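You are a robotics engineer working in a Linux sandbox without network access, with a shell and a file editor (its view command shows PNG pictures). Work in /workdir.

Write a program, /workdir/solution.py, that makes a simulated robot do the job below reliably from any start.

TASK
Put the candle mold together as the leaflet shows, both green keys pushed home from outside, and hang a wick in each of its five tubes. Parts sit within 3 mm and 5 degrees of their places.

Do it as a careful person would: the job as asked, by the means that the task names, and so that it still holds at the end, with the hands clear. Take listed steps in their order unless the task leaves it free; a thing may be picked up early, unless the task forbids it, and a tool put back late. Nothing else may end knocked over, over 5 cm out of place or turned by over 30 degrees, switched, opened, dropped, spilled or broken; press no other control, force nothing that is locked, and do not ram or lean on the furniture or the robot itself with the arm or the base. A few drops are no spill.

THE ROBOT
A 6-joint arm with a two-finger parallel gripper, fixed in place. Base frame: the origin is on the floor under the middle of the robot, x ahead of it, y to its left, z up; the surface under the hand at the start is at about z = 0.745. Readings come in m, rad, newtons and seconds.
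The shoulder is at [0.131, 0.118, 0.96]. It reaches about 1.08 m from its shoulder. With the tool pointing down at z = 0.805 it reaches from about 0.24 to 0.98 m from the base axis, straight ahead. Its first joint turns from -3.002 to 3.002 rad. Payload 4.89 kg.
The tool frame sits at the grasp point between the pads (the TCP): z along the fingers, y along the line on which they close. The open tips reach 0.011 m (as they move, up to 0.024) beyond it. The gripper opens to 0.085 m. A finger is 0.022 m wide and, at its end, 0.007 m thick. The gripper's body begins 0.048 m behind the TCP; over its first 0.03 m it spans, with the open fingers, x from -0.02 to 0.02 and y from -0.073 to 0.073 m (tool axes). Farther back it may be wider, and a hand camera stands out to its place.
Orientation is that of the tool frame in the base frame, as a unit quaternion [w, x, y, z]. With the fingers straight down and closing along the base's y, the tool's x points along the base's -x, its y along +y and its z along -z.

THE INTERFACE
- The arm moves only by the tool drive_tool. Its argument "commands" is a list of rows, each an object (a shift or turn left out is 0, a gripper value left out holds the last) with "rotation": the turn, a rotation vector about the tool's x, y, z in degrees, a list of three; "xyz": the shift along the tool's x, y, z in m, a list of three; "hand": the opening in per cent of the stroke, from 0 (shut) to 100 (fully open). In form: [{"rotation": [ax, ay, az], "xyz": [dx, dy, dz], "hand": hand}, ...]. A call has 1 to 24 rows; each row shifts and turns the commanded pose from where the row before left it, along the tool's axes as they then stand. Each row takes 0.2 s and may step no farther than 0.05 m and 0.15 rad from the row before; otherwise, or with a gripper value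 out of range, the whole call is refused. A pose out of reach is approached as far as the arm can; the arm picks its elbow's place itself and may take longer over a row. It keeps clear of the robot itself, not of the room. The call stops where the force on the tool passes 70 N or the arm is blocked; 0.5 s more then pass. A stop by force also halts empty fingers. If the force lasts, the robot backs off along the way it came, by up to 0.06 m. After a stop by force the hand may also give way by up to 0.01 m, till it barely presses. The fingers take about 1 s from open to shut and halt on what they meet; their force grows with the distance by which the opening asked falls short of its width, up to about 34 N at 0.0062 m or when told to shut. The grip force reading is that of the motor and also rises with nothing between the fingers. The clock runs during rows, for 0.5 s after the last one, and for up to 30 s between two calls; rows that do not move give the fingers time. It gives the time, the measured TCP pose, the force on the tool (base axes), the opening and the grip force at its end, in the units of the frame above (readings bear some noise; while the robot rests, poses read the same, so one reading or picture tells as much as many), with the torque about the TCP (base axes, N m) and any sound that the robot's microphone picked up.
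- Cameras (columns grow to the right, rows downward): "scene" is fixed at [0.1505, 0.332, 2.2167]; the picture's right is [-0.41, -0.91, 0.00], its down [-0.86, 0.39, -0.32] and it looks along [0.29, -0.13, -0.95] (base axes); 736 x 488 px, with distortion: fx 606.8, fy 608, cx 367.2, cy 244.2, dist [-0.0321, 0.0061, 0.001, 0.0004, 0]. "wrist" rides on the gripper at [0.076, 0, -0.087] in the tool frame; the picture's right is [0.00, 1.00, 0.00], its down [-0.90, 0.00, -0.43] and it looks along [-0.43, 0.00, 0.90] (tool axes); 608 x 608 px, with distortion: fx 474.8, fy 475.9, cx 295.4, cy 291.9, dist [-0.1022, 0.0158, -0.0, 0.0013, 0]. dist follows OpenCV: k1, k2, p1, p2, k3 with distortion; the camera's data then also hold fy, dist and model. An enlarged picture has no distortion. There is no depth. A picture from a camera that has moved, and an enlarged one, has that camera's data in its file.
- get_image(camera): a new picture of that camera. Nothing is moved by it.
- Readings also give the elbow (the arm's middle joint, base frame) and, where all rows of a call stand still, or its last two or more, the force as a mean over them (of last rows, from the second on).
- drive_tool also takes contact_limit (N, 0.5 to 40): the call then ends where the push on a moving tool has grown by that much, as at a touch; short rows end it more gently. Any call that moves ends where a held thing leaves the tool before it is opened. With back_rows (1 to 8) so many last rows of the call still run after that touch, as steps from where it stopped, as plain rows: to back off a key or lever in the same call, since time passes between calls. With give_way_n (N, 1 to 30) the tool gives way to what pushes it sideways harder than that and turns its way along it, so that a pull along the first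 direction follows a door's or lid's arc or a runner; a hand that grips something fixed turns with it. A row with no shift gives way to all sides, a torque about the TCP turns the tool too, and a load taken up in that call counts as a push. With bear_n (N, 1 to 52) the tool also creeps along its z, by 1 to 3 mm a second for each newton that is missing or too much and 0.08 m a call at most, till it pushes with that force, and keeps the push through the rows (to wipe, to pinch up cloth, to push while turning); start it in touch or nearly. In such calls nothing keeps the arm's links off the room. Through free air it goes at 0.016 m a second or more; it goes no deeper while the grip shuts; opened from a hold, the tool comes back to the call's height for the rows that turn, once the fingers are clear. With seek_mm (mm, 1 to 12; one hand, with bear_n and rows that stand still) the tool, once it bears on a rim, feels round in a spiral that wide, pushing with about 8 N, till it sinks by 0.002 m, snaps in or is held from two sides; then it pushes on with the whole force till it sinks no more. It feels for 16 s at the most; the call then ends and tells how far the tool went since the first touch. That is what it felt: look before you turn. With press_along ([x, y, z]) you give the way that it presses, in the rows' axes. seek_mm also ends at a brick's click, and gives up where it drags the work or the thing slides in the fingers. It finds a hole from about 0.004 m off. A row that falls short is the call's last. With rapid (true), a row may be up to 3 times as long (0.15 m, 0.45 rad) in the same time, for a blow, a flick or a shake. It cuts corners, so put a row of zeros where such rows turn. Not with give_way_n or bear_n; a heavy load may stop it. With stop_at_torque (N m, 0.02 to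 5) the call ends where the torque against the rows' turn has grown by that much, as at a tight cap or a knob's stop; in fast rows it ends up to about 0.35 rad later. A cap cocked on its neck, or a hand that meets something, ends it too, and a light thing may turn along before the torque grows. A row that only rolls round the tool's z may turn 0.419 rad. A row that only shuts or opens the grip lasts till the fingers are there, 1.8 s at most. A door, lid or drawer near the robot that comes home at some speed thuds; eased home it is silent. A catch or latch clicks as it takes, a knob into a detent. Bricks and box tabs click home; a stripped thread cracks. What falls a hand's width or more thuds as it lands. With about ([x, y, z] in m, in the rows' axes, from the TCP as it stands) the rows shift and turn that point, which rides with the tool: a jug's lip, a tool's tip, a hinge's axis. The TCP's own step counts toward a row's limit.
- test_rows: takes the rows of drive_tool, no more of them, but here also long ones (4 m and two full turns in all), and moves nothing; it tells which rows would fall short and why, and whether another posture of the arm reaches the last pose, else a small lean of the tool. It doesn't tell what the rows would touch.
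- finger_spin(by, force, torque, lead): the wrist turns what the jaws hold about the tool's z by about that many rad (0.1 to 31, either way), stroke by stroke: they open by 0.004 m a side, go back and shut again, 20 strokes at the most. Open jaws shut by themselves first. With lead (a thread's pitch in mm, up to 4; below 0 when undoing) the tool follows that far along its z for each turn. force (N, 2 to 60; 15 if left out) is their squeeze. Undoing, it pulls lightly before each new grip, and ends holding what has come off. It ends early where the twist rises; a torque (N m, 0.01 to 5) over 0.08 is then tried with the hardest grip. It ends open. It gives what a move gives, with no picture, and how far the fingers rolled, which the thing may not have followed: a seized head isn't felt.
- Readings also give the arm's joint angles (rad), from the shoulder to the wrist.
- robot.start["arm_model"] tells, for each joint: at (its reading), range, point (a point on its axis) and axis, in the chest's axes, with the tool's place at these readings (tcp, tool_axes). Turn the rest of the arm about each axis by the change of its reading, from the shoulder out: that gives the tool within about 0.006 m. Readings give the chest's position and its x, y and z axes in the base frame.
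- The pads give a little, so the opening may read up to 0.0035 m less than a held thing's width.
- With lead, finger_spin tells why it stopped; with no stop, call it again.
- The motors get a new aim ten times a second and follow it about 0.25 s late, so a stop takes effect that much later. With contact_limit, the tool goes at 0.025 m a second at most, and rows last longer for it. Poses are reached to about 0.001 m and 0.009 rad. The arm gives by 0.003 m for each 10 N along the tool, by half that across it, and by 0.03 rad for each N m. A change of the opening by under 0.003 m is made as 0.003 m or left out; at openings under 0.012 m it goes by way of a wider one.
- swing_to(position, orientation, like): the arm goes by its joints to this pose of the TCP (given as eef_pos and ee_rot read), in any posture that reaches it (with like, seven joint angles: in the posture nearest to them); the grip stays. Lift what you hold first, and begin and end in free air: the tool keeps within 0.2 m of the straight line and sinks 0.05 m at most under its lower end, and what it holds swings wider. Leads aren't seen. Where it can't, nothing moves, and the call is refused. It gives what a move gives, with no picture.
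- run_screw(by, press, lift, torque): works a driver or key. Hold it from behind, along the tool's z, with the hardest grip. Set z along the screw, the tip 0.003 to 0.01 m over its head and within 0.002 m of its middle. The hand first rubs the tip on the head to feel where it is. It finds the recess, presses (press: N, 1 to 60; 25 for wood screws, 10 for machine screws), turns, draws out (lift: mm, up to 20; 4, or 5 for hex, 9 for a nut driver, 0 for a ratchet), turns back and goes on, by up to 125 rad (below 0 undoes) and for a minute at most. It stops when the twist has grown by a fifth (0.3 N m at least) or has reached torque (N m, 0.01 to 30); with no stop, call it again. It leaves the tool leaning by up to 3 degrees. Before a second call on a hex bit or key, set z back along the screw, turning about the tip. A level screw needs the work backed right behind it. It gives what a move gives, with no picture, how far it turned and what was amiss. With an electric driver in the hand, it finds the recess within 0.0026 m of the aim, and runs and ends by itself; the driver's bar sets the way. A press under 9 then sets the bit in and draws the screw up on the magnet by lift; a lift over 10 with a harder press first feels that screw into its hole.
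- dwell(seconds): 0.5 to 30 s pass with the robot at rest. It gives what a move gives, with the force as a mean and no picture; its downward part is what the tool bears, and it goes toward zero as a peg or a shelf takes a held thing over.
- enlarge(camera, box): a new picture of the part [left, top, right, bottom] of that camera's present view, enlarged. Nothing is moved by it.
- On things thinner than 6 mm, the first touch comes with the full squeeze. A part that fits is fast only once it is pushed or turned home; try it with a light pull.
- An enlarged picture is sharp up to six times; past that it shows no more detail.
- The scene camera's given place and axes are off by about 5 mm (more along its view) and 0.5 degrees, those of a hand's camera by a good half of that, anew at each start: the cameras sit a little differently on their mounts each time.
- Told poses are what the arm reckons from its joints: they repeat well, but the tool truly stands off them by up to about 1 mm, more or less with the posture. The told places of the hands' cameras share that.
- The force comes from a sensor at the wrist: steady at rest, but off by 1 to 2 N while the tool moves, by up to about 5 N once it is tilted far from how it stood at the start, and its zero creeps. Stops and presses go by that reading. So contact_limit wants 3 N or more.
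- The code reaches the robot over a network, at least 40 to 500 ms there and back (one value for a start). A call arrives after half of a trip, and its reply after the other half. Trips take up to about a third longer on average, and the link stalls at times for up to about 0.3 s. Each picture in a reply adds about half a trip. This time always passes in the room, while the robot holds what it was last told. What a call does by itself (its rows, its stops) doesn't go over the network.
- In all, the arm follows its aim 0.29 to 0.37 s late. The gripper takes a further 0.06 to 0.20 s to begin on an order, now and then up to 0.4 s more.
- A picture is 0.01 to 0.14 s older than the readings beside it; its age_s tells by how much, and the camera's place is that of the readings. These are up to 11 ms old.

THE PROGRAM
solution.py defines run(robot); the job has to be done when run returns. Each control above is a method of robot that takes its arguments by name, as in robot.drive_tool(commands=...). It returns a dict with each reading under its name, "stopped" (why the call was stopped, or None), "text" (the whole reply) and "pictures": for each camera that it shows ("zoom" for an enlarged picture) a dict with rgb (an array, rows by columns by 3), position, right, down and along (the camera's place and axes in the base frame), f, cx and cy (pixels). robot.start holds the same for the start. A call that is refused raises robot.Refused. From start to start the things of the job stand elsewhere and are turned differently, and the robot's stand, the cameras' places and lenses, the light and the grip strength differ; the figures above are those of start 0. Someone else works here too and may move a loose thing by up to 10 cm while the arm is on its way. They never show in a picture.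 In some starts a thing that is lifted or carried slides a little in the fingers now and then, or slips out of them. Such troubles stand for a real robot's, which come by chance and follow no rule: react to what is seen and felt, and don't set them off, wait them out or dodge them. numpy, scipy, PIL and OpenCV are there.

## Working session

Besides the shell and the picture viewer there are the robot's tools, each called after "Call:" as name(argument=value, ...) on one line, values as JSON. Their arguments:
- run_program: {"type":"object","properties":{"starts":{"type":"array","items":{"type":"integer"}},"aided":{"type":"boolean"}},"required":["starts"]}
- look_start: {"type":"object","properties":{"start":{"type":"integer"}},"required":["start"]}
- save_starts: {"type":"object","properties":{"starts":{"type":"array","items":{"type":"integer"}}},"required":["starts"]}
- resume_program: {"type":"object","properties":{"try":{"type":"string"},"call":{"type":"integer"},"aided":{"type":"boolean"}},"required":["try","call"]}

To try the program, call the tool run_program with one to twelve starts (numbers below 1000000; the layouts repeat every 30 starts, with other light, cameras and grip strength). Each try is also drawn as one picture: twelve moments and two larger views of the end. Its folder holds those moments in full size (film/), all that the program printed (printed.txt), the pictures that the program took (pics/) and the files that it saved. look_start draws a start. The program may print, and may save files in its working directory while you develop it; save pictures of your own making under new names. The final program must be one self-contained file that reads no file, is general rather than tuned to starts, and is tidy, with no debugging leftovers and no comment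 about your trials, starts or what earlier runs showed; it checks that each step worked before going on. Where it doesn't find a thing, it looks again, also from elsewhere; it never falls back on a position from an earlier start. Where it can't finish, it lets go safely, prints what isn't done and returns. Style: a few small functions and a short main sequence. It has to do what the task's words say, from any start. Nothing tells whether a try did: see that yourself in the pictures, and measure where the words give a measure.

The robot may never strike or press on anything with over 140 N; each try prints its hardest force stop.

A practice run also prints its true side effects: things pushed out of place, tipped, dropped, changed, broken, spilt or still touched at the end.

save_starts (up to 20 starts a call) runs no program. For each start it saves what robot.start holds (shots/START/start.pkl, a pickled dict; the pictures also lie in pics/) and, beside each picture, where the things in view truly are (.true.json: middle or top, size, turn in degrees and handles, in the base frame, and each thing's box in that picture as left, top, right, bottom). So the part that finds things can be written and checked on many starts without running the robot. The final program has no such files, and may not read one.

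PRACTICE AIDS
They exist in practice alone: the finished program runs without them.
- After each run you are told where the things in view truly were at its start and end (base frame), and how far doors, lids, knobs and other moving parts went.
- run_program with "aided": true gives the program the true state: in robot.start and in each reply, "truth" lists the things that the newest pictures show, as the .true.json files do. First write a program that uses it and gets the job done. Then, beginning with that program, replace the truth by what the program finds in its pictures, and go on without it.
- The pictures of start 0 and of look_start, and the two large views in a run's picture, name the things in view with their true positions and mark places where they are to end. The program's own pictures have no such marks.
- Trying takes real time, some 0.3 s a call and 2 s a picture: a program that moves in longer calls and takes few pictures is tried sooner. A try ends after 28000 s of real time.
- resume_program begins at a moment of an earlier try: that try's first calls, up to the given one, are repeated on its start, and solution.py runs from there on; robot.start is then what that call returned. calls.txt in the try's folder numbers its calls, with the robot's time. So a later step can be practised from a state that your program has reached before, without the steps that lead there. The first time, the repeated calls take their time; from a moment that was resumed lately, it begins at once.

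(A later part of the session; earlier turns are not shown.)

```bash
cd /workdir
cat src/e_arm.py src/f_plan.py
```

```text
# ---------------------------------------------------------------- the arm

def blend(A, B, share):
    spin = Rotation.from_matrix(A[:3, :3].T @ B[:3, :3]).as_rotvec()
    return pose(A[:3, 3] + share * (B[:3, 3] - A[:3, 3]), A[:3, :3] @ cv2.Rodrigues(share * spin)[0])


def between(A, B, step):
    """Evenly spaced poses on the straight way from A to B, without A."""
    distance, rotation = gap(A, B)
    count = int(max(1, np.ceil(distance / step), np.ceil(rotation / 8)))
    return [blend(A, B, i / count) for i in range(1, count + 1)]


class Kinematics:
    """The arm's joints, as robot.start describes them."""

    def __init__(self, start):
        model = start["arm_model"]
        self.used = [i for i, axis in enumerate(model["axis"]) if np.any(axis)]
        chest = np.array(start["chest position"], float)
        self.rest, self.limits, axes, points = (np.array(model[k], float)[self.used]
                                                for k in ("at", "range", "axis", "point"))
        self.axes, self.points = unit(axes), points + chest
        self.tool = frame(chest + model["tcp"], model["tool_axes"][2], model["tool_axes"][0])

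    def forward(self, q):
        """The tool's pose, and each joint's point and axis."""
        T, points, axes = np.eye(4), [], []
        for point, axis, change in zip(self.points, self.axes, q - self.rest):
            points.append(apply(T, point))
            axes.append(T[:3, :3] @ axis)
            rot = cv2.Rodrigues(axis * change)[0]
            T = T @ pose(point - rot @ point, rot)
        return T @ self.tool, np.array(points), np.array(axes)

    def solve(self, T, margin=0.0):
        """Joint angles for the pose in the start's kind of posture, or None if it is out of easy reach
        or comes within the margin (rad) of that."""
        swing = heading(T[:3, 3] - self.points[0]) - heading(self.tool[:3, 3] - self.points[0])
        roll = heading(T[:3, 1]) - heading(self.tool[:3, 1]) - swing
        q = self.rest + np.radians([swing, 0, 0, 0, 0, -roll])
        for _ in range(25):
            now, points, axes = self.forward(q)
            error = np.r_[T[:3, 3] - now[:3, 3], cv2.Rodrigues(T[:3, :3] @ now[:3, :3].T)[0].ravel()]
            if np.abs(error).max() < 2e-4:
                q[5] = (q[5] + np.pi) % (2 * np.pi) - np.pi
                leeway = [*(q - self.limits[:, 0] - 0.04), *(self.limits[:, 1] - q - 0.04), q[2] - 0.24, abs(np.sin(q[4])) - 0.33]
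                return q if min(leeway) > margin else None
            J = np.hstack([np.cross(axes, now[:3, 3] - points), axes]).T
            step = J.T @ np.linalg.solve(J @ J.T + 1e-4 * np.eye(6), error)
            q = q + step / max(1.0, np.abs(step).max() / 0.5)
            if q[2] < 0.1:
                break
        return None

    def spheres(self, q):
        """The middles of balls, 6 cm in radius, that cover the forearm and the wrist."""
        T, points, _ = self.forward(q)
        chain = [points[2], points[3], points[4], apply(T, (0, 0, -0.242))]
        return np.vstack([np.linspace(a, b, n) for a, b, n in zip(chain, chain[1:], (8, 4, 4))])


class Trouble(Exception):
    """A step did not work."""


class Arm:
    """Moves the hand and takes pictures. `hand` is where it is and `aim` where it was last told to be,
    both by the wrist camera's reckoning."""

    def __init__(self, robot):
        self.robot = robot
        self.joints = Kinematics(robot.start)
        self.mount, self.wood = np.eye(4), None
        self.offsets = [np.zeros(6)]
        self.note(robot.start)
        self.aim = self.hand

    def note(self, reply):
        w, x, y, z = reply["ee_rot"]
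        self.reading = pose(reply["eef_pos"], Rotation.from_quat([x, y, z, w]).as_matrix())
        bias = twist(np.mean(self.offsets[-12:], axis=0))
        self.hand = pose(self.reading[:3, 3] + bias[:3, 3], bias[:3, :3] @ self.reading[:3, :3])
        self.q = np.array(reply["joint angles"])[self.joints.used]
        CALLS[0] += 1  # DBG
        self.width, self.force, self.stopped = reply["width"], np.array(reply["contact_force"]), reply["stopped"]

    def follow(self, path, step=45 * MM, **options):
        """Drives through the poses and comes to rest; returns False if something stopped the hand."""
        poses = [self.aim] + [T for A, B in zip([self.aim, *path], path) for T in between(A, B, step)]
        poses += [path[-1]] * (1 if step < 10 * MM else 3)
        force = self.force
        for first in range(0, len(poses) - 1, 24):
            batch = poses[first:first + 25]
            moves = [inv(A) @ B for A, B in zip(batch, batch[1:])]
            self.note(self.robot.drive_tool(commands=[
                {"xyz": M[:3, 3].tolist(), "rotation": Rotation.from_matrix(M[:3, :3]).as_rotvec(True).tolist()}
                for M in moves], **options))
            log("    drive", len(moves), options or "", "off", (self.hand[:3, 3] - batch[-1][:3, 3]) / MM, "%.2f" % gap(self.hand, batch[-1])[1], "F", self.force, (self.stopped or "")[:70 if self.stopped and "as much as" in self.stopped else 300], level=2)  # DBG
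            if self.stopped:
                self.aim = self.hand
                return False
        pushed = np.linalg.norm(self.force - force) > 3
        self.aim = blend(path[-1], self.hand, 0 if pushed else 0.25 if gap(path[-1], self.hand)[0] < 1.3 * MM else 0.8)
        return True

    def go(self, *path, step=45 * MM, **options):
        """Like follow, for a way that has to be free."""
        if not self.follow(path, step, **options):
            raise Trouble(f"the hand was stopped: {self.stopped}")

    def grip(self, width):
        for _ in range(3):
            self.note(self.robot.drive_tool(commands=[{"hand": float(np.clip(100 * width / STROKE, 0, 100))}, {}]))
            log("    grip %.1f -> %.1f" % (width / MM, self.width / MM), "F", self.force, self.stopped or "", level=2)  # DBG
            if not self.stopped:
                break
            self.aim = self.hand
        return self.width

    def look(self):
        view = View(self.robot.get_image(camera="wrist")["pictures"]["wrist"], self.mount, self.wood)
        self.hand = view.told @ inv(LENS)
        CALLS[0] += 1  # DBG
        spin = cv2.Rodrigues(self.hand[:3, :3] @ self.reading[:3, :3].T)[0].ravel()
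        self.offsets.append(np.r_[self.hand[:3, 3] - self.reading[:3, 3], spin])
        log("    look #%d" % CALLS[0], level=2)  # DBG
        view.blinds = [(hand_at(self.width, True).grown(1.5 * MM), self.hand)]
        return view


def tool_down(bearing, pitch=0.0):
    """Fingers down, the camera looking toward the bearing; pitch swings the fingers that way, too."""
    return turn("z", bearing) @ turn("y", 180 - pitch)


def viewpoint(target, bearing, slant, distance):
    """The hand's pose for seeing the target from `slant` degrees off the vertical."""
    T = tool_down(bearing, slant - 15)
    sight = T[:3, :3] @ (-np.sin(np.radians(15)), 0, np.cos(np.radians(15)))
    return pose(np.asarray(target) - distance * sight - T[:3, :3] @ LENS[:3, 3], T[:3, :3])


# ---------------------------------------------------------------- planning grasps

# Where each kind can be gripped: the closing axis, the x, y and z range (mm) between the pads, and a penalty.
HOLDS = {
    "cup": [(1, (-3, 3), (-12.5, 12.5), (10.5, 16), 0), (1, (-3, 3), (-12.5, 12.5), (2, 16), 0.1)],
    "post": [(0, (-6, 6), (-11, 11), (88, 110), 0.1), (1, (-6, 6), (-13, 13), (88, 110), 0.2),
             *[(axis, (-11, 11), (-18, 18), (z - 11, z + 11), (68 - z) / 100)
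               for axis in (0, 1) for z in (68, 54, 40, 24)]],
    "plate": [(1, (x - 10, x + 10), (-28, 28), (-9, -1), abs(x) / 50) for x in (0, -20, 20)],
    "key": [(1, (-12.4, 0), (-7, 7), (3, 20), 0), (0, (-12.4, 0), (-7, 7), (9, 20), 0.2),
            (2, (-12.4, 0), (-7, 7), (0, 20), 0.2), (0, (-12.4, 22), (-2, 2), (0.5, 6), 1),
            *[(axis, (4, 20), (-4, 4), (0.2, 8.3), 0.7) for axis in (1, 2)]],
    "tube": [(1, (-3, 3), (-13.5, 13.5), (94, 106), 0),
             *[(1, (-3, 3), (-11, 11), (z - 9, z + 9), 0.2) for z in (78, 64, 50, 36, 26)]],
    "wick": [(1, (-10, 10), (-4.5, 4.5), (3, 13), 0), (0, (-15, 15), (-3, 3), (3, 13), 0.3)],
}
SPINS = {"cup": range(0, 360, 15), "tube": range(0, 360, 15), "key": (0,)}
SKEWS = {"key": (0, -15, 15, -30, 30, -42, 42), "post": (0, -12, 12), "wick": (0, -15, 15), "tube": (0, -12, 12)}
SLACK = 12 * MM
RELEASE = 8 * MM
SQUEEZE = 7.5 * MM
CEILING = TABLE + 0.155

Grasp = collections.namedtuple("Grasp", "cost G width centre")
Plan = collections.namedtuple("Plan", "cost thing grasp pinch opening way goals")


def spins(kind):
    """The turns about its z axis that leave a thing of this kind looking the same."""
    return [turn("z", a) for a in SPINS.get(kind, (0, 180))]


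@functools.lru_cache(maxsize=None)
def grasps(kind):
    """Poses of the hand in the frame of a thing of this kind, those with the most pad on it first."""
    found = []
    for axis, *ranges, penalty in HOLDS[kind]:
        low, high = np.array(ranges).T * MM
        centre, size = (low + high) / 2, high - low
        closing, u, v = np.roll(np.eye(3), -axis, axis=0)
        face = np.array([a * u + b * v for a in np.linspace(-0.5, 0.5, 9) for b in np.linspace(-0.5, 0.5, 9)]) * size
        rolls = (0, -6, 6, -9, 9, -12, 12, -15, 15) if kind == "plate" else (0,)
        sides = {"plate": (0,), "key": (0, -3, 3, -5, 5, -7.5, 7.5)}.get(kind, (0, -3, 3, -6, 6))
        for sign, a, roll in itertools.product((1, -1), np.radians(range(0, 360, 15)), rolls):
            along = np.cos(a) * u + np.sin(a) * v
            T = frame(centre, along, np.cross(sign * closing, along))
            x, _, z = (face @ T[:3, :3]).T / MM
            for side, depth in itertools.product(sides, (-2, 0, 1.5, 3, 4.5, 6, 8, 11)):
                share = np.mean((np.abs(x - side) < 11) & (z < depth - size[axis] / MM / 2 * np.radians(abs(roll))))
                cost = penalty + 1.5 * (1 - share) ** 2 + 0.02 * abs(side) + 0.01 * abs(roll) - 0.002 * depth
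                if share > 0.28:
                    G = T @ turn("x", roll) @ shift(x=side * MM, z=depth * MM - fingertip(size[axis]))
                    end_on = kind == "post" and abs(unit(apply(G, LENS[:3, 3]) - centre)[2]) > 0.93
                    found.append(Grasp(cost + 0.3 * end_on, G, size[axis] + abs(roll) * 0.1 * MM, centre))
    return sorted(found, key=lambda grasp: grasp.cost)


@functools.lru_cache(maxsize=None)
def fits_round(kind, index):
    """Whether nothing but the pads touches the thing in this one of its grasps."""
    _, G, width, _ = grasps(kind)[index]
    return all(SHAPES[kind].gap_to(hand_at(width + more), G) > gap
               for more, gap in ((2 * MM, 0.3 * MM), (SLACK, 1.5 * MM)))


def slant_cost(hands):
    """How unwelcome the slant of each of the hand's poses is."""
    pitch, roll = np.degrees(np.arccos(-hands[..., 2, 2].clip(-1, 1))), np.abs(hands[..., 2, 1])
    outward = (hands[..., :2, 0] * unit(hands[..., :2, 3])).sum(-1)
    return np.where((pitch < 63) & (roll < 0.7), 0.3 * (pitch / 45) ** 2 + roll + 0.04 * (1 + outward), np.inf)


def along_way(T, offsets, step=12 * MM):
    """Poses on the way from T through the offsets from it."""
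    corners = [T] + [pose(offset) @ T for offset in offsets]
    return [P for A, B in zip(corners, corners[1:]) for P in between(A, B, step)]


class Room:
    """Tells how much space the things on the table leave for the arm, the hand and what it holds.
    Plans are made with caution, so that they still hold when the measures change a little."""

    def __init__(self, things, floor, joints, snags, caution):
        self.floor, self.joints, self.snags, self.caution = floor, joints, snags, caution
        self.least = 0.28 if caution else 0.12
        self.items = [(piece, thing) for thing in things
                      for piece in (thing.shape.pieces if thing.kind.endswith("tray") else [thing.shape])]
        self.balls = np.array([[*apply(thing.T, piece.middle), piece.radius] for piece, thing in self.items])
        low = [apply(thing.T, piece.corners)[:, 2].max() < BOARD + 4 * MM for piece, thing in self.items]
        self.comfort = np.where(low + [True], 3 * MM, [thing.comfort for _, thing in self.items] + [0])
        self.soft = np.array([thing.kind == "cloth" for _, thing in self.items] + [False])

    def gaps(self, shape, T):
        """The shape's gap to each thing and, last, to the table."""
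        gaps = np.full(len(self.comfort), FAR)
        gaps[-1] = apply(T, shape.corners)[:, 2].min() - self.floor
        for i, ball in enumerate(self.balls):
            if np.linalg.norm(ball[:3] - apply(T, shape.middle)) < ball[3] + shape.radius + FAR:
                gaps[i] = shape.gap_to(self.items[i][0], inv(T) @ self.items[i][1].T)
        return gaps

    def rough_crowding(self, hands, width):
        """A quick lower bound of the crowding at each of many poses of the hand, by a few of its points."""
        shape = hand_at(width)
        few = np.vstack([shape.solids[0][:8], shape.solids[4][:8], shape.wire[::14]])
        points = few @ hands[:, :3, :3].swapaxes(1, 2) + hands[:, None, :3, 3]
        gaps = np.full((len(self.comfort), *points.shape[:2]), FAR)
        gaps[-1] = points[..., 2] - self.floor
        for i, (piece, thing) in enumerate(self.items):
            if np.linalg.norm(self.balls[i, :3] - hands[:, :3, 3], axis=1).min() < self.balls[i, 3] + 0.22:
                local = (points - thing.T[:3, 3]) @ thing.T[:3, :3]
                near = (np.abs(local - piece.middle) < piece.half + self.comfort[i]).all(-1)
                if near.any():
                    gaps[i, near] = piece.distance(local[near])
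        share = (gaps.min(2) / self.comfort[:, None]).clip(None, 1)
        return np.where(share.min(0) < self.least, np.inf, ((1 - share) ** 2).sum(0))

    def crowding(self, poses, width):
        """How unwelcome it is that the hand passes through the poses; infinite where it comes too near."""
        share = np.ones(len(self.comfort))
        for T in poses:
            share = np.minimum(share, self.gaps(hand_at(width), T) / self.comfort)
            if share.min() < self.least:
                return np.inf
        return ((1 - share) ** 2).sum()

    def arm_is_clear(self, q):
        if q is None:
            return False
        balls = self.joints.spheres(q)
        gaps = [piece.distance(apply(inv(thing.T), balls)).min() for piece, thing in self.items]
        return min([balls[:, 2].min() - self.floor, *gaps]) > (72 if self.caution else 64) * MM

    def reaches(self, *poses):
        return all(self.arm_is_clear(self.joints.solve(T, 0.09 * self.caution)) for T in poses)

    def lets_out(self, shape, T, way):
        """Whether a thing can go this way without pressing on what it touches now or meeting anything else."""
        now = self.gaps(shape, T)
        least = np.where(self.soft & (now < 0), -1, np.minimum(now - 1.5 * MM, 0.3 * self.comfort))
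        return all((self.gaps(shape, P) > least).all() for P in along_way(T, way))

    def openness(self, point):
        """How far a column that rises from the point stands from everything, summed over some heights."""
        heights = np.array([15, 30, 60, 100]) * MM
        column = point + np.outer(heights, UP)
        gaps = np.min([piece.distance(apply(inv(thing.T), column)) for piece, thing in self.items], axis=0)
        return np.minimum(gaps, heights).sum()

    def sunk(self, shape, T):
        """Whether a thing sits in a hole."""
        return self.gaps(shape, T)[~self.soft].min() < -3.5 * MM

    def snagged(self, hand):
        """Whether a grasp with about this pose of the hand has failed before."""
        return any(distance < 5 * MM and rotation < 12 for distance, rotation in (gap(hand, T) for T in self.snags))


def headroom(shape, T):
    """The way up that takes a shape in this pose over all the parts."""
    return max(CEILING + 10 * MM - apply(T, shape.corners)[:, 2].min(), 45 * MM) * UP


def ways_out(room, thing):
    """Ways to take a thing from its place, as offsets: straight up or, where that is barred, first sideways."""
    lift, hop = headroom(thing.shape, thing.T), 6 * MM * UP
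    if thing.kind == "key" and room.sunk(thing.shape, thing.T):
        return [[-0.03 * thing.T[:3, 0], lift - 0.03 * thing.T[:3, 0]]]
    if room.lets_out(thing.shape, thing.T, [lift]):
        return [[lift]]
    ways = ([hop, hop + side, side + lift] for far in (0.025, 0.05, 0.08) for side in ring(far, 0, n=16))
    return list(itertools.islice((way for way in ways if room.lets_out(thing.shape, thing.T, way)), 4))


def hand_leaves(shape, T, hand, width, way):
    """Whether the open hand can go this way without brushing the thing between its fingers."""
    return all(shape.gap_to(hand_at(width), inv(T) @ P) > 1.5 * MM for P in along_way(hand, way, 20 * MM))


def pick_cost(room, thing, hand, width, opening, ways, budget):
    """The cost of taking the thing with the hand in this pose, and the way out: one of the given ways,
    or back along the fingers."""
    cost = max(room.crowding([hand], width), room.crowding([hand], opening))
    if cost < budget and not room.snagged(hand) and room.reaches(hand):
        back = -0.08 * hand[:3, 2]
        backward = [back, back * (1, 1, 0) + headroom(thing.shape, thing.T)]
        for way in ways + ([] if room.sunk(thing.shape, thing.T) else [backward]):
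            total = max(cost, room.crowding(along_way(hand, way), opening)) + 0.15 * (len(way) - 1)
            if (total < budget and room.reaches(pose(way[-1]) @ hand)
                    and hand_leaves(thing.shape, thing.T, hand, opening, way)
                    and (way is not backward or room.lets_out(thing.shape, thing.T, way))):
                return total, way
    return np.inf, None


def place_cost(room, goal, hand, width, budget):
    """The cost of setting a thing down at the goal with the hand in this pose, and of leaving it there."""
    cost = max(room.crowding([hand], width), room.crowding([hand], width + RELEASE))
    lift = headroom(SHAPES[goal.kind], goal.T)
    if (cost < budget and room.reaches(hand, pose(goal.entry + lift) @ hand)
            and hand_leaves(SHAPES[goal.kind], goal.T, hand, width + RELEASE, [lift])):
        return max(cost, room.crowding(along_way(hand, [lift], 20 * MM), width + RELEASE))
    return np.inf


def cheapest(bounds, judge, budget, gain=0.04):
    """Nearly the least (cost, result) that judge(i, budget) gives, asked only where the lower bound
    leaves hope of the gain."""
    best = np.inf, None
    for i in np.argsort(bounds, kind="stable"):
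        if bounds[i] >= min(budget, best[0] - gain):
            break
        cost, result = judge(i, min(budget, best[0]))
        if cost < min(budget, best[0]):
            best = cost, result
        gain += 0.003 * np.isfinite(best[0])
    return best


def cost_bounds(room, hands, costs, width):
    """The costs of the hand's poses, with a lower bound of their crowding added."""
    costs, possible = costs.copy(), np.isfinite(costs)
    if possible.any():
        costs[possible] += room.rough_crowding(hands[possible], width)
    return costs


def best_goal(room, goals, G, width, budget):
    """The cost and the choice of the best goal for a thing that is held with the hand at G in its frame."""
    hands = np.array([goal.T for goal in goals]) @ G
    costs = slant_cost(hands) + [goal.cost for goal in goals]

    def judge(i, budget):
        return costs[i] + place_cost(room, goals[i], hands[i], width, budget - costs[i]), goals[i]

    return cheapest(cost_bounds(room, hands, np.where(costs < budget, costs, np.inf), width + RELEASE), judge, budget)


def pinches(thing, skews):
    """The hand's poses for each of the thing's grasps: every spin of it, turned by every skew (degrees)
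    about the vertical. The closing fingers straighten a thing that they meet askew."""
    options = grasps(thing.kind)
    spun = thing.T @ np.array(spins(thing.kind))
    hands = spun @ np.array([grasp.G for grasp in options])[:, None]
    pivots = np.tile(np.eye(4), (*hands.shape[:2], 1, 1))
    pivots[..., 3] = np.einsum("jab,ib->ija", spun, np.array([[*grasp.centre, 1] for grasp in options]))
    return np.hstack([pivots @ turn("z", skew) @ (2 * np.eye(4) - pivots) @ hands for skew in skews])


def least_opening(thing, hand, width):
    """The narrowest opening with which the fingers safely pass the thing."""
    openings = (opening for opening in width + np.arange(6, 28, 3) * MM
                if thing.shape.gap_to(hand_at(opening), inv(thing.T) @ hand) > 2.2 * MM)
    return next(openings, width + SLACK)


def plan_move(room, thing, goals, budget, tight=False, gain=0.04):
    """The cheapest way to bring the thing to one of the goals with one grasp, or None.
    In a tight spot the fingers open less and may meet the thing askew."""
    options, ways = grasps(thing.kind), ways_out(room, thing)
    skews = SKEWS.get(thing.kind, (0,)) if tight and thing.looks != "mouth" else (0,)
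    picks = pinches(thing, skews)
    at_pick = slant_cost(picks) + 0.01 * np.repeat(np.abs(skews), len(spins(thing.kind)))
    holds = np.array([grasp.G for grasp in options])
    at_place = np.min([slant_cost(goal.T @ holds) + goal.cost for goal in goals], axis=0)

    def judge(i, budget):
        grasp = options[i]
        budget -= grasp.cost
        bounds = cost_bounds(room, picks[i], at_pick[i], grasp.width + SLACK / (2 if tight else 1))
        if bounds.min() + at_place[i] > budget:
            return np.inf, None

        def judge_pick(j, budget):
            opening = least_opening(thing, picks[i, j], grasp.width) if tight else grasp.width + SLACK
            cost, way = pick_cost(room, thing, picks[i, j], grasp.width, opening, ways, budget - at_pick[i, j])
            return at_pick[i, j] + cost, (grasp, inv(thing.T) @ picks[i, j], opening, way)

        pick, choice = cheapest(bounds, judge_pick, budget - at_place[i])
        if choice is None or not fits_round(thing.kind, i):
            return np.inf, None
        return grasp.cost + pick + best_goal(room, goals, grasp.G, grasp.width, budget - pick)[0], choice

    cost, choice = cheapest([grasp.cost for grasp in options] + at_pick.min(1) + at_place, judge, budget, gain)
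    return Plan(cost, thing, *choice, goals) if cost < budget else None


def behind(thing, hand, ahead, depth):
    """The hand's pose, turned as given, with the shut fingertips ready to push the thing ahead:
    behind it, and by the depth lower than its top."""
    wire, fingers = apply(thing.T, thing.shape.wire), apply(hand, hand_at(0).wire)
    wire = wire[wire[:, 2] > wire[:, 2].max() - depth]
    heights = fingers[:, 2] - fingers[:, 2].min()
    hand = pose([*wire.mean(0)[:2], wire[:, 2].max() - depth] - fingers[heights < MM].mean(0) * (1, 1, 0) - fingers[:, 2].min() * UP) @ hand
    front = apply(hand, hand_at(0).wire)[heights < depth] @ ahead
    return pose(((wire @ ahead).min() - front.max() - 2.5 * MM) * ahead) @ hand


def plan_push(room, thing):
    """The hand's pose, its way there and a move, for pushing the thing into the open; None if there is no room for that."""
    turns = [tool_down(bearing, pitch) @ turn("z", spin) for bearing, pitch, spin
             in itertools.product(range(0, 360, 15), range(0, 61, 15), range(0, 360, 90))]
    depths = np.array([np.ptp(apply(thing.T, thing.shape.corners)[:, 2]) - 3.5 * MM, 2.2 * MM])
    place, lift = thing.middle, headroom(thing.shape, thing.T)
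    moves = [move for far in (0.025, 0.05, 0.08) for move in ring(far, 0, n=24)
             if room.openness(place + move) > room.openness(place) and room.lets_out(thing.shape, thing.T, [move])]
    for move in sorted(moves, key=lambda move: -room.openness(place + move))[:24]:
        hands = np.array([behind(thing, hand, unit(move), depth) for hand in turns for depth in depths])
        slants = slant_cost(hands) + np.tile(2 * MM / depths, len(turns))

        def judge(i, budget):
            back = -0.08 * hands[i, :3, 2]
            ends = [hands[i], pose(move) @ hands[i]]
            for way in ([lift], [back, back * (1, 1, 0) + lift]):
                poses = [hands[i], *along_way(hands[i], [move]), *along_way(ends[0], way), *along_way(ends[1], way)]
                if (hand_leaves(thing.shape, thing.T, hands[i], 0, way) and thing.shape.gap_to(hand_at(0), inv(thing.T) @ hands[i]) > 0 and room.crowding(poses, 0) < budget
                        and room.reaches(*ends, *(pose(way[-1]) @ end for end in ends))):
                    return slants[i] + room.crowding(poses, 0), (hands[i], way, move)
            return np.inf, None

        _, choice = cheapest(cost_bounds(room, pose(move) @ hands, cost_bounds(room, hands, slants, 0), 0), judge, 4)
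        if choice:
            return choice
    return None


# ---------------------------------------------------------------- where the parts belong

# The places of the parts in the base's frame, in the leaflet's order.
SLOTS = {
    "cup": [shift(x * MM, 0, -8 * MM) for x in PITCH],
    "post": [shift(x * MM) for x in ENDS],
    "plate": [shift(z=90 * MM)],
    "key": [turn("z", a) @ shift(-114 * MM, 0, 90 * MM) for a in (0, 180)],
    "tube": [shift(x * MM, 0, -4 * MM) for x in PITCH],
    "wick": [shift(x * MM, 0, 102 * MM) @ turn("z", 90) for x in PITCH],
}
# How far (mm) each kind goes down into its place, and from how high over its seat it may be let go.
DEPTH = {"cup": 8, "post": 12, "plate": 33, "key": 0, "tube": 94, "wick": 85}
DROPS = {"cup": (0, 2), "tube": (0, 4, 8)}
# The ways in which each kind may be laid on the table, as turns of the upright thing.
LYING = {"cup": [("y", 90), ("y", -90), ("y", 180)], "post": [("y", 90), ("y", -90), ("x", 90), ("x", -90)],
         "plate": [("x", 0)], "key": [("x", 90), ("x", -90), ("y", -90)], "tube": [("y", 88.5), ("y", -88.5)],
         "wick": [("x", 92), ("x", -92)]}


class Goal:
    """A place for a thing: its seat in the frame of an anchor (or of the robot), how deep it goes in
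    and from how high it is let go. A key also slides in from outside."""

    def __init__(self, kind, anchor, seat, cost=0.0, depth=0.0, drop=0.0, slot=None):
        self.kind, self.anchor, self.seat, self.slot = kind, anchor, seat, slot
        self.cost, self.depth, self.drop = cost + 0.06 * drop, depth * MM, drop * MM
        self.slides = kind == "key" and slot is not None

    @property
    def T(self):
        return shift(z=self.drop) @ (self.anchor.T @ self.seat if self.anchor else self.seat)

    @property
    def entry(self):
        return -27 * MM * self.slides * self.T[:3, 0]


def slot_goals(kind, base, slot):
    return [Goal(kind, base, SLOTS[kind][slot] @ spin, 0, DEPTH[kind], drop, slot)
            for spin, drop in itertools.product(spins(kind), DROPS.get(kind, (0,)))]
```

```bash
cd /workdir; cat src/g_cell.py
```

```text
# ---------------------------------------------------------------- the table and what is on it

SEARCH_ORDER = ("plate", "mouth", "post", "cup", "key", "tube", "wick")
SUPPLIES = {"tube tray": {"tube": 5, "cup": 5, "post": 1, "key": 1},
            "wick tray": {"plate": 1, "wick": 5, "post": 1, "key": 1}}


def likeness(view, kind, T, others):
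    """How well the view agrees with a thing of this kind in this pose; over 1 is a sure match."""
    if kind == "cup" and cup_end_fits(view, T, others) < 0:
        return 0.0
    return support([view], SHAPES[kind], T, others=others) + 0.5 * colour_share([view], kind, T, others)


def fit_held(view, kind, shape, hand, taken, tip):
    """The score and the pose, in the hand's frame, of a thing that may have slid from where it was taken.
    One picture tells little about its distance, so a small change of that is not believed."""
    free = FREE if kind == "plate" else (0, 1, 2, 4)
    pads = shift(z=tip - 5 * MM)

    def attempt(x, z, pitch, reaches):
        start = hand @ shift(x * MM, 0, z * MM) @ pads @ turn("y", pitch) @ inv(pads) @ taken
        T = refine([view], shape, start, reaches, free, axes=hand[:3, :3], damping=(2, 0.1, 0.7, 0.1, 1, 0.1))
        match = match_edges(view, shape, T, 1.5 * MM)
        weight = 0.15 + match[1][:, 1] ** 2
        hits = (np.abs(edge_errors(view, T, match)) < 0.55 * MM) * (match[3] / 4).clip(0, 1)
        distance, rotation = gap(inv(hand) @ T @ inv(taken) @ pads, pads)
        score = (hits * weight).sum() / (weight.sum() + 2) + 0.5 * colour_share([view], kind, T)
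        return score - 15 * distance - 0.008 * rotation, score, inv(hand) @ T

    fits = [attempt(0, z, 0, (1.5, 1, 0.7, 0.5)) for z in (0, -2, 2, 4)]
    if max(merit for merit, _, _ in fits) < (0.8 if kind == "tube" else 1.2):
        slides = itertools.product((0, -3, 3, -7, 7), (0, 4, 8), (0, -5, 5, -11, 11, -20, 20))
        fits += [attempt(*slide, (3, 2, 1, 0.7, 0.5)) for slide in slides]
    _, score, T = max(fits, key=lambda entry: entry[0])
    ray, slide = unit(pads[:3, 3] - LENS[:3, 3]), (T @ inv(taken) @ pads - pads)[:3, 3]
    return score, pose(-np.clip(slide @ ray, -1.5 * MM, 1.5 * MM) * ray) @ T


class Cell:
    """The arm, the things on the table and the thing in the hand, whose pose is kept in the hand's frame."""

    def __init__(self, robot):
        self.arm = Arm(robot)
        self.things, self.held, self.base = [], None, None
        self.floor, self.width, self.taken = TABLE, 0.0, np.eye(4)
        self.clues, self.snags, self.way_back = [], [], []

    def every(self, kind):
        return [thing for thing in self.things if thing.kind == kind]

    def missing(self, kind):
        return len(SLOTS[kind]) - len(self.every(kind)) - (self.held is not None and self.held.kind == kind)

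    def open_slots(self, kind):
        return [i for i in range(len(SLOTS[kind])) if all(thing.slot != i for thing in self.every(kind))]

    def room(self, *without, caution=True):
        things = [thing for thing in self.things if thing not in without]
        return Room(things, self.floor, self.arm.joints, self.snags, caution)

    def others(self, thing):
        return bodies(other for other in self.things if other is not thing)

    def forget(self, thing):
        """Drops a thing that is not where it should be, and keeps its last place as a clue."""
        self.things.remove(thing)
        self.clues.insert(0, thing.middle)

    # ------------------------------------------------ getting about

    def load(self, hand):
        """The shapes that move with the hand, placed for this pose of it."""
        return [(hand_at(self.arm.width), hand)] + ([(self.held.shape, hand @ self.held.T)] if self.held else [])

    def headway(self, hand):
        """How far the hand and what it holds are above all the parts."""
        return min(apply(T, shape.corners)[:, 2].min() for shape, T in self.load(hand)) - CEILING

    def is_free(self, room, hand):
        return (self.headway(hand) > -5 * MM and room.reaches(hand)
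                and all(room.gaps(shape, T).min() > 12 * MM for shape, T in self.load(hand)))

    def rise(self):
        """Goes back the way it came, then up over all the parts."""
        while self.way_back:
            self.arm.go(self.way_back.pop(), step=10 * MM)
        if self.headway(self.arm.aim) < -3 * MM:
            self.arm.go(shift(z=-self.headway(self.arm.aim)) @ self.arm.aim, step=15 * MM)

    def route(self, goal):
        """A way over everything to the pose, along which all joints turn evenly, or None."""
        room, joints = self.room(caution=False), self.arm.joints
        end = joints.solve(goal)
        if end is None:
            return None
        count = int(np.abs(end - self.arm.q).max() / 0.12) + 2
        level = [joints.forward(q)[0] for q in np.linspace(self.arm.q, end, count + 1)[1:-1]]
        for lift in (0, 0.04, 0.08, 0.14):
            path = [shift(z=max(lift, -self.headway(T))) @ T for T in level]
            if all(self.is_free(room, T) for T in path):
                return path + [goal]
        return None

    def travel(self, goal):
        self.rise()
        path = self.route(goal)
        if path is None:
            self.arm.go(*self.route(viewpoint(0.8 * self.arm.hand[:3, 3] * (1, 1, 0) + TABLE * UP,
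                                              heading(self.arm.hand[:3, 3]), 15, 0.5)) or [self.arm.hand])
            path = self.route(goal)
        if path is None:
            raise Trouble("there is no free way for the hand")
        self.arm.go(*path)

    def look(self):
        """A new view; what the hand holds is measured in it."""
        self.feel()
        view = self.arm.look()
        if self.held and not self.track_held(view):
            raise Trouble(f"the {self.held.kind} has slid in the fingers")
        return view

    def feel(self):
        """Checks that the fingers have not closed on nothing."""
        if self.held and self.arm.width < max(self.width - SQUEEZE, 0) + MM:
            kind, self.held = self.held.kind, None
            self.clues.insert(0, self.arm.hand[:3, 3])
            raise Trouble(f"the {kind} is no longer in the fingers")

    def observe(self, target, swing, slant, distance):
        """A view of the target from about the given side (degrees off the robot's), in a list; empty if there is none."""
        room = self.room()
        for more_swing, more_slant in itertools.product((0, -20, 20, -45, 45), (0, 7, 14, 22, -10, -25)):
            hand = viewpoint(target, heading(target) + swing + more_swing, slant + more_slant, distance)
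            if self.is_free(room, hand):
                self.travel(hand)
                return [self.look()]
        return []

    # ------------------------------------------------ finding things

    def locate(self, kind, centre, backing=()):
        """The pose of the base or of a tray, looked for from more and more places round the centre."""
        for swing, distance in itertools.product((0, -22, 22, -44, 44), (0.55, 0.45)):
            target = apply(turn("z", swing), centre)
            for view in self.observe(target, 0, 15, distance):
                score, T = find_flat([view, *backing], kind, target, 0.33)
                apart = all(np.linalg.norm(thing.middle - apply(T, SHAPES[kind].middle)) > 0.15
                            for thing in self.things if thing.kind in {"base", *SUPPLIES} - {kind})
                log("locate", kind, swing, "%.2f" % score, apart)  # DBG
                if score > (0.5 if self.base else 0.7) and apart:
                    return T, view
        raise Trouble(f"the {kind} is nowhere to be seen")

    def find_base(self):
        """Finds the base, and from views all round it learns how the wrist camera sits."""
        start = apply(turn("z", heading(self.arm.hand[:3, 3])), (0.6, 0, TABLE))
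        T, overview = self.locate("base", start)
        self.arm.wood = overview.wood
        side = 0.08 * unit(np.cross(UP, T[:3, 3]))
        views = [view for aside, swing, slant in ((1, 0, 10), (-1, 0, 10), (0, -85, 10), (0, 0, 42), (0, 85, 10), (0, 160, 5))
                 for view in self.observe(T[:3, 3] + aside * side, swing, slant, 0.34)]
        self.arm.mount, T = calibrate(views, SHAPES["base"], T)
        log("mount", self.arm.mount[:3, 3] / MM, "base", T[:3, 3] / MM, "support %.2f" % support(views, SHAPES["base"], T))  # DBG
        self.base, self.floor = Thing("base", T), T[2, 3] - 18 * MM
        self.things.append(self.base)

    def views_round(self, centre, swing=0.0, distance=0.45):
        ahead = unit(centre * (1, 1, 0))
        return [view for far, more, slant in ((0.06, 0, 8), (0, -40, 38), (0, 40, 38), (-0.08, 0, 15))
                for view in self.observe(centre + far * ahead, swing + more, slant, distance)]

    def scan(self, views, centre, radius, wanted):
        """Adds up to the wanted numbers of things, found round the centre."""
        for looks in SEARCH_ORDER:
            kind = "tube" if looks == "mouth" else looks
            count = min(wanted.get(kind, 0), self.missing(kind))
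            for thing in detect(views, looks, centre, radius, self.things, count) if count else ():
                wanted = {**wanted, kind: wanted[kind] - 1}
                self.things.append(thing)
                self.ground(thing)
                self.claim(thing)
                log("  found", describe(thing))  # DBG

    def survey(self):
        self.find_base()
        middle = self.observe(self.base.T[:3, 3], 0, 15, 0.55)
        views, zones = list(middle), []
        for kind, swing in (("tube tray", 26), ("wick tray", -26)):
            T, overview = self.locate(kind, apply(turn("z", swing), self.base.T[:3, 3]), middle)
            centre = apply(T, (-0.14, 0, 0.02))
            near = self.views_round(centre)
            T = refine(near, SHAPES[kind], T, (6, 4, 2, 1), FLAT)
            self.things.append(Thing(kind, shift(z=self.floor + 12 * MM - T[2, 3]) @ T))
            views += [overview, *near]
            zones.append((near, centre, 0.27, SUPPLIES[kind]))
        self.things += find_leaflet(views, self.every("tube tray")[0].T, self.things)
        self.things += find_cloth(views, zones[1][1], 0.45)
        for zone in zones:
            self.scan(*zone)
        self.search(SLOTS)

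    def search(self, kinds):
        """Looks for missing things, first where they were last, then all over the table, till the kinds are complete."""
        trays = [apply(thing.T, (-0.14, 0, 0.02)) for thing in self.things if thing.kind in SUPPLIES]
        around = [apply(turn("z", heading(self.base.middle) + swing), (far, 0, TABLE))
                  for far, swing in itertools.product((0.45, 0.8), (0, 30, -30))]
        for centre in [*self.clues[:2], *trays, self.base.middle, *around]:
            if not any(self.missing(kind) for kind in kinds):
                break
            centre = np.array([*centre[:2], BOARD])
            log("search", centre, {kind: self.missing(kind) for kind in SLOTS if self.missing(kind)})  # DBG
            views = self.views_round(centre, RANDOM.uniform(-20, 20), RANDOM.uniform(0.36, 0.45))
            for view in views:
                self.weed(view, centre, 0.25)
            self.scan(views, centre, 0.22, {kind: 5 for kind in SLOTS})
        self.clues = []

    # ------------------------------------------------ keeping track

    def ground(self, thing):
        """Sets a low thing exactly onto the table or the tray under it, if it is all but there."""
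        foot = np.array([[*thing.middle[:2], self.floor + 6 * MM]])
        on_tray = any(tray.shape.distance(apply(inv(tray.T), foot)) < 0 for tray in self.things if tray.kind in SUPPLIES)
        height = apply(thing.T, thing.shape.corners)[:, 2].min() - self.floor - 12 * MM * on_tray
        if abs(height) < (5 if thing.kind == "cup" else 3) * MM and (thing.kind in ("cup", "key") or not thing.upright):
            thing.T = shift(z=-height) @ thing.T

    def claim(self, thing):
        """Notes it if a part sits in one of the mold's open slots."""
        for slot in self.open_slots(thing.kind):
            seat = self.base.T @ SLOTS[thing.kind][slot]
            offset = (inv(seat) @ thing.T)[:3, 3]
            proud = np.clip(-offset[0], 0, 19 * MM) if thing.kind == "key" else 0
            distance = np.linalg.norm(offset + (proud, 0, 0))
            tilt = min(gap(thing.T @ spin, seat)[1] for spin in spins(thing.kind))
            if thing.kind in ("cup", "tube"):
                tilt = angle(thing.T[:3, 2], UP)
            if thing.kind == "key" and distance < 4 * MM and tilt < 9:
                thing.slot, thing.T, thing.proud = slot, seat, proud
            elif distance < (2.6 if thing.kind in ("cup", "wick") else 4.5) * MM and tilt < 4.5:
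                thing.slot, thing.T = slot, seat

    def track(self, thing, view):
        """Refines where on its level the thing stands; returns False if the view shows that it is not there."""
        others, kind = self.others(thing), thing.looks
        if view.sees(apply(thing.T, coloured_points(kind)), others).mean() < 0.3:
            return True
        free = (0, 1) if thing.kind in ("cup", "tube") and thing.upright else FLAT
        T = refine([view], SHAPES[kind], thing.T, (3, 2, 1, 1), free, others)
        score = likeness(view, kind, T, others)
        log("  track", thing.kind, (T[:3, 3] - thing.T[:3, 3]) / MM, "%.1f deg, score %.2f" % (gap(T, thing.T)[1], score), level=1)  # DBG
        if score > 0.7:
            thing.T = T
        return score > 0.7

    def weed(self, view, centre, radius):
        """Forgets the loose things round the centre that the view shows to be gone, and returns them."""
        gone = []
        for thing in [thing for thing in self.things if thing.loose and np.linalg.norm(thing.middle - centre) < radius]:
            others, kind = self.others(thing), thing.looks
            shown = view.sees(apply(thing.T, coloured_points(kind)), others).mean()
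            grazing = kind == "mouth" and angle(view.eye - apply(thing.T, 0.106 * UP), UP) > 50
            if shown > 0.6 and not grazing and colour_share([view], kind, thing.T, others) < 0.2:
                T = refine([view], SHAPES[kind], thing.T, (3, 2, 1), FLAT, others)
                log("  doubt", thing.kind, "%.2f" % likeness(view, kind, T, others))  # DBG
                if likeness(view, kind, T, others) < 0.55:
                    self.forget(thing)
                    gone.append(thing)
        return gone

    def confirm(self, thing):
        """Looks whether the thing is in its place, and returns the view."""
        view = self.look()
        if not self.track(thing, view):
            self.forget(thing)
            raise Trouble(f"a {thing.kind} is not where it was")
        return view

    def check(self, thing):
        """Looks whether the thing and its neighbours are still in their places."""
        for other in self.weed(self.confirm(thing), thing.middle, 0.15):
            raise Trouble(f"a {other.kind} has moved")

    def shift_anchor(self, anchor, T):
        """Notes a new pose of a tray, or of the base with all that is built on it."""
        anchor.T = T
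        for thing in self.things:
            if thing.slot is not None:
                thing.T = self.base.T @ SLOTS[thing.kind][thing.slot]

    def track_anchor(self, anchor, view):
        """Refines where a tray or the base stands; returns False if it is not there."""
        others = [(shape.grown(3 * MM), T) for shape, T in self.others(anchor)]
        shown = len(visible_edges(view, anchor.shape, anchor.T, others))
        for reaches, free in (((1.5, 1, 0.7), FLAT if shown > 180 else (0, 1)), ((5, 3, 2, 1, 0.7), FLAT)):
            T = refine([view], anchor.shape, anchor.T, reaches, free, others, damping=2)
            log("  anchor", anchor.kind, (T[:3, 3] - anchor.T[:3, 3]) / MM, "%.2f deg" % gap(T, anchor.T)[1], shown, "%.2f" % support([view], anchor.shape, T, 0.8, others), level=1)  # DBG
            if shown > 50 and support([view], anchor.shape, T, 0.8, others) > 0.45:
                self.shift_anchor(anchor, T)
                return True
        return shown <= 50

    def find_again(self, anchor):
        T, view = self.locate(anchor.kind, anchor.middle)
        if anchor is self.base:
            T = min(T, T @ turn("z", 180), key=lambda T: gap(T, anchor.T)[1])
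        self.shift_anchor(anchor, shift(z=anchor.T[2, 3] - T[2, 3]) @ T)
        self.track_anchor(anchor, view)

    def track_held(self, view):
        """Measures how the thing sits in the fingers; returns False if that cannot be made out."""
        thing, hand = self.held, self.arm.hand
        shape = cup(min(1.0, self.arm.width / (24.2 * MM))) if thing.kind == "cup" else thing.shape
        score, T = fit_held(view, thing.kind, shape, hand, self.taken, fingertip(self.arm.width))
        log("  held", thing.kind, (apply(T, thing.shape.middle) - apply(self.taken, thing.shape.middle)) / MM, Rotation.from_matrix(T[:3, :3] @ self.taken[:3, :3].T).as_rotvec(True), "score %.2f" % score, level=1)  # DBG
        seen = score > (0.5 if thing.kind == "tube" else 0.7)
        if seen:
            distance, rotation = gap(T, self.taken)
            thing.T, self.taken = T, T if distance > 2.5 * MM or rotation > 3 else self.taken
        view.blinds.append((shape.grown(1.5 * MM), hand @ thing.T))
        return seen

    def inspect(self):
        """Looks at the mold from both sides, and forgets the parts that are not in their places."""
        across = (heading(self.base.T[:3, 1]) - heading(self.base.middle) + 90) % 180 - 90
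        views = [view for swing, slant in ((across, 32), (across + 60 * np.sign(-across), 12))
                 for view in self.observe(self.base.middle + 0.06 * UP, swing, slant, 0.33)]
        if not all([self.track_anchor(self.base, view) for view in views]):
            self.find_again(self.base)
        for thing in [thing for thing in self.things if thing.slot is not None]:
            others, kind = self.others(thing), thing.looks
            showing = [view for view in views if view.sees(apply(thing.T, coloured_points(kind)), others).mean() > 0.3]
            if not showing or thing.kind == "post" and not self.open_slots("plate"):
                continue
            T = refine(showing, SHAPES[kind], thing.T, (3, 2, 1) if kind == "key" else (1.5, 1), (0, 1), others)
            proud = -(inv(thing.T) @ T)[0, 3]
            log("  inspect", thing.kind, thing.slot, "%.2f" % max(likeness(view, kind, T, others) for view in showing), (inv(thing.T) @ T)[:2, 3] / MM, level=1)  # DBG
            if max(likeness(view, kind, T, others) for view in showing) < 0.5:
                self.forget(thing)
            elif kind == "key" and proud > 1.8 * MM and thing.pushes < 3:
                thing.proud = proud
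```

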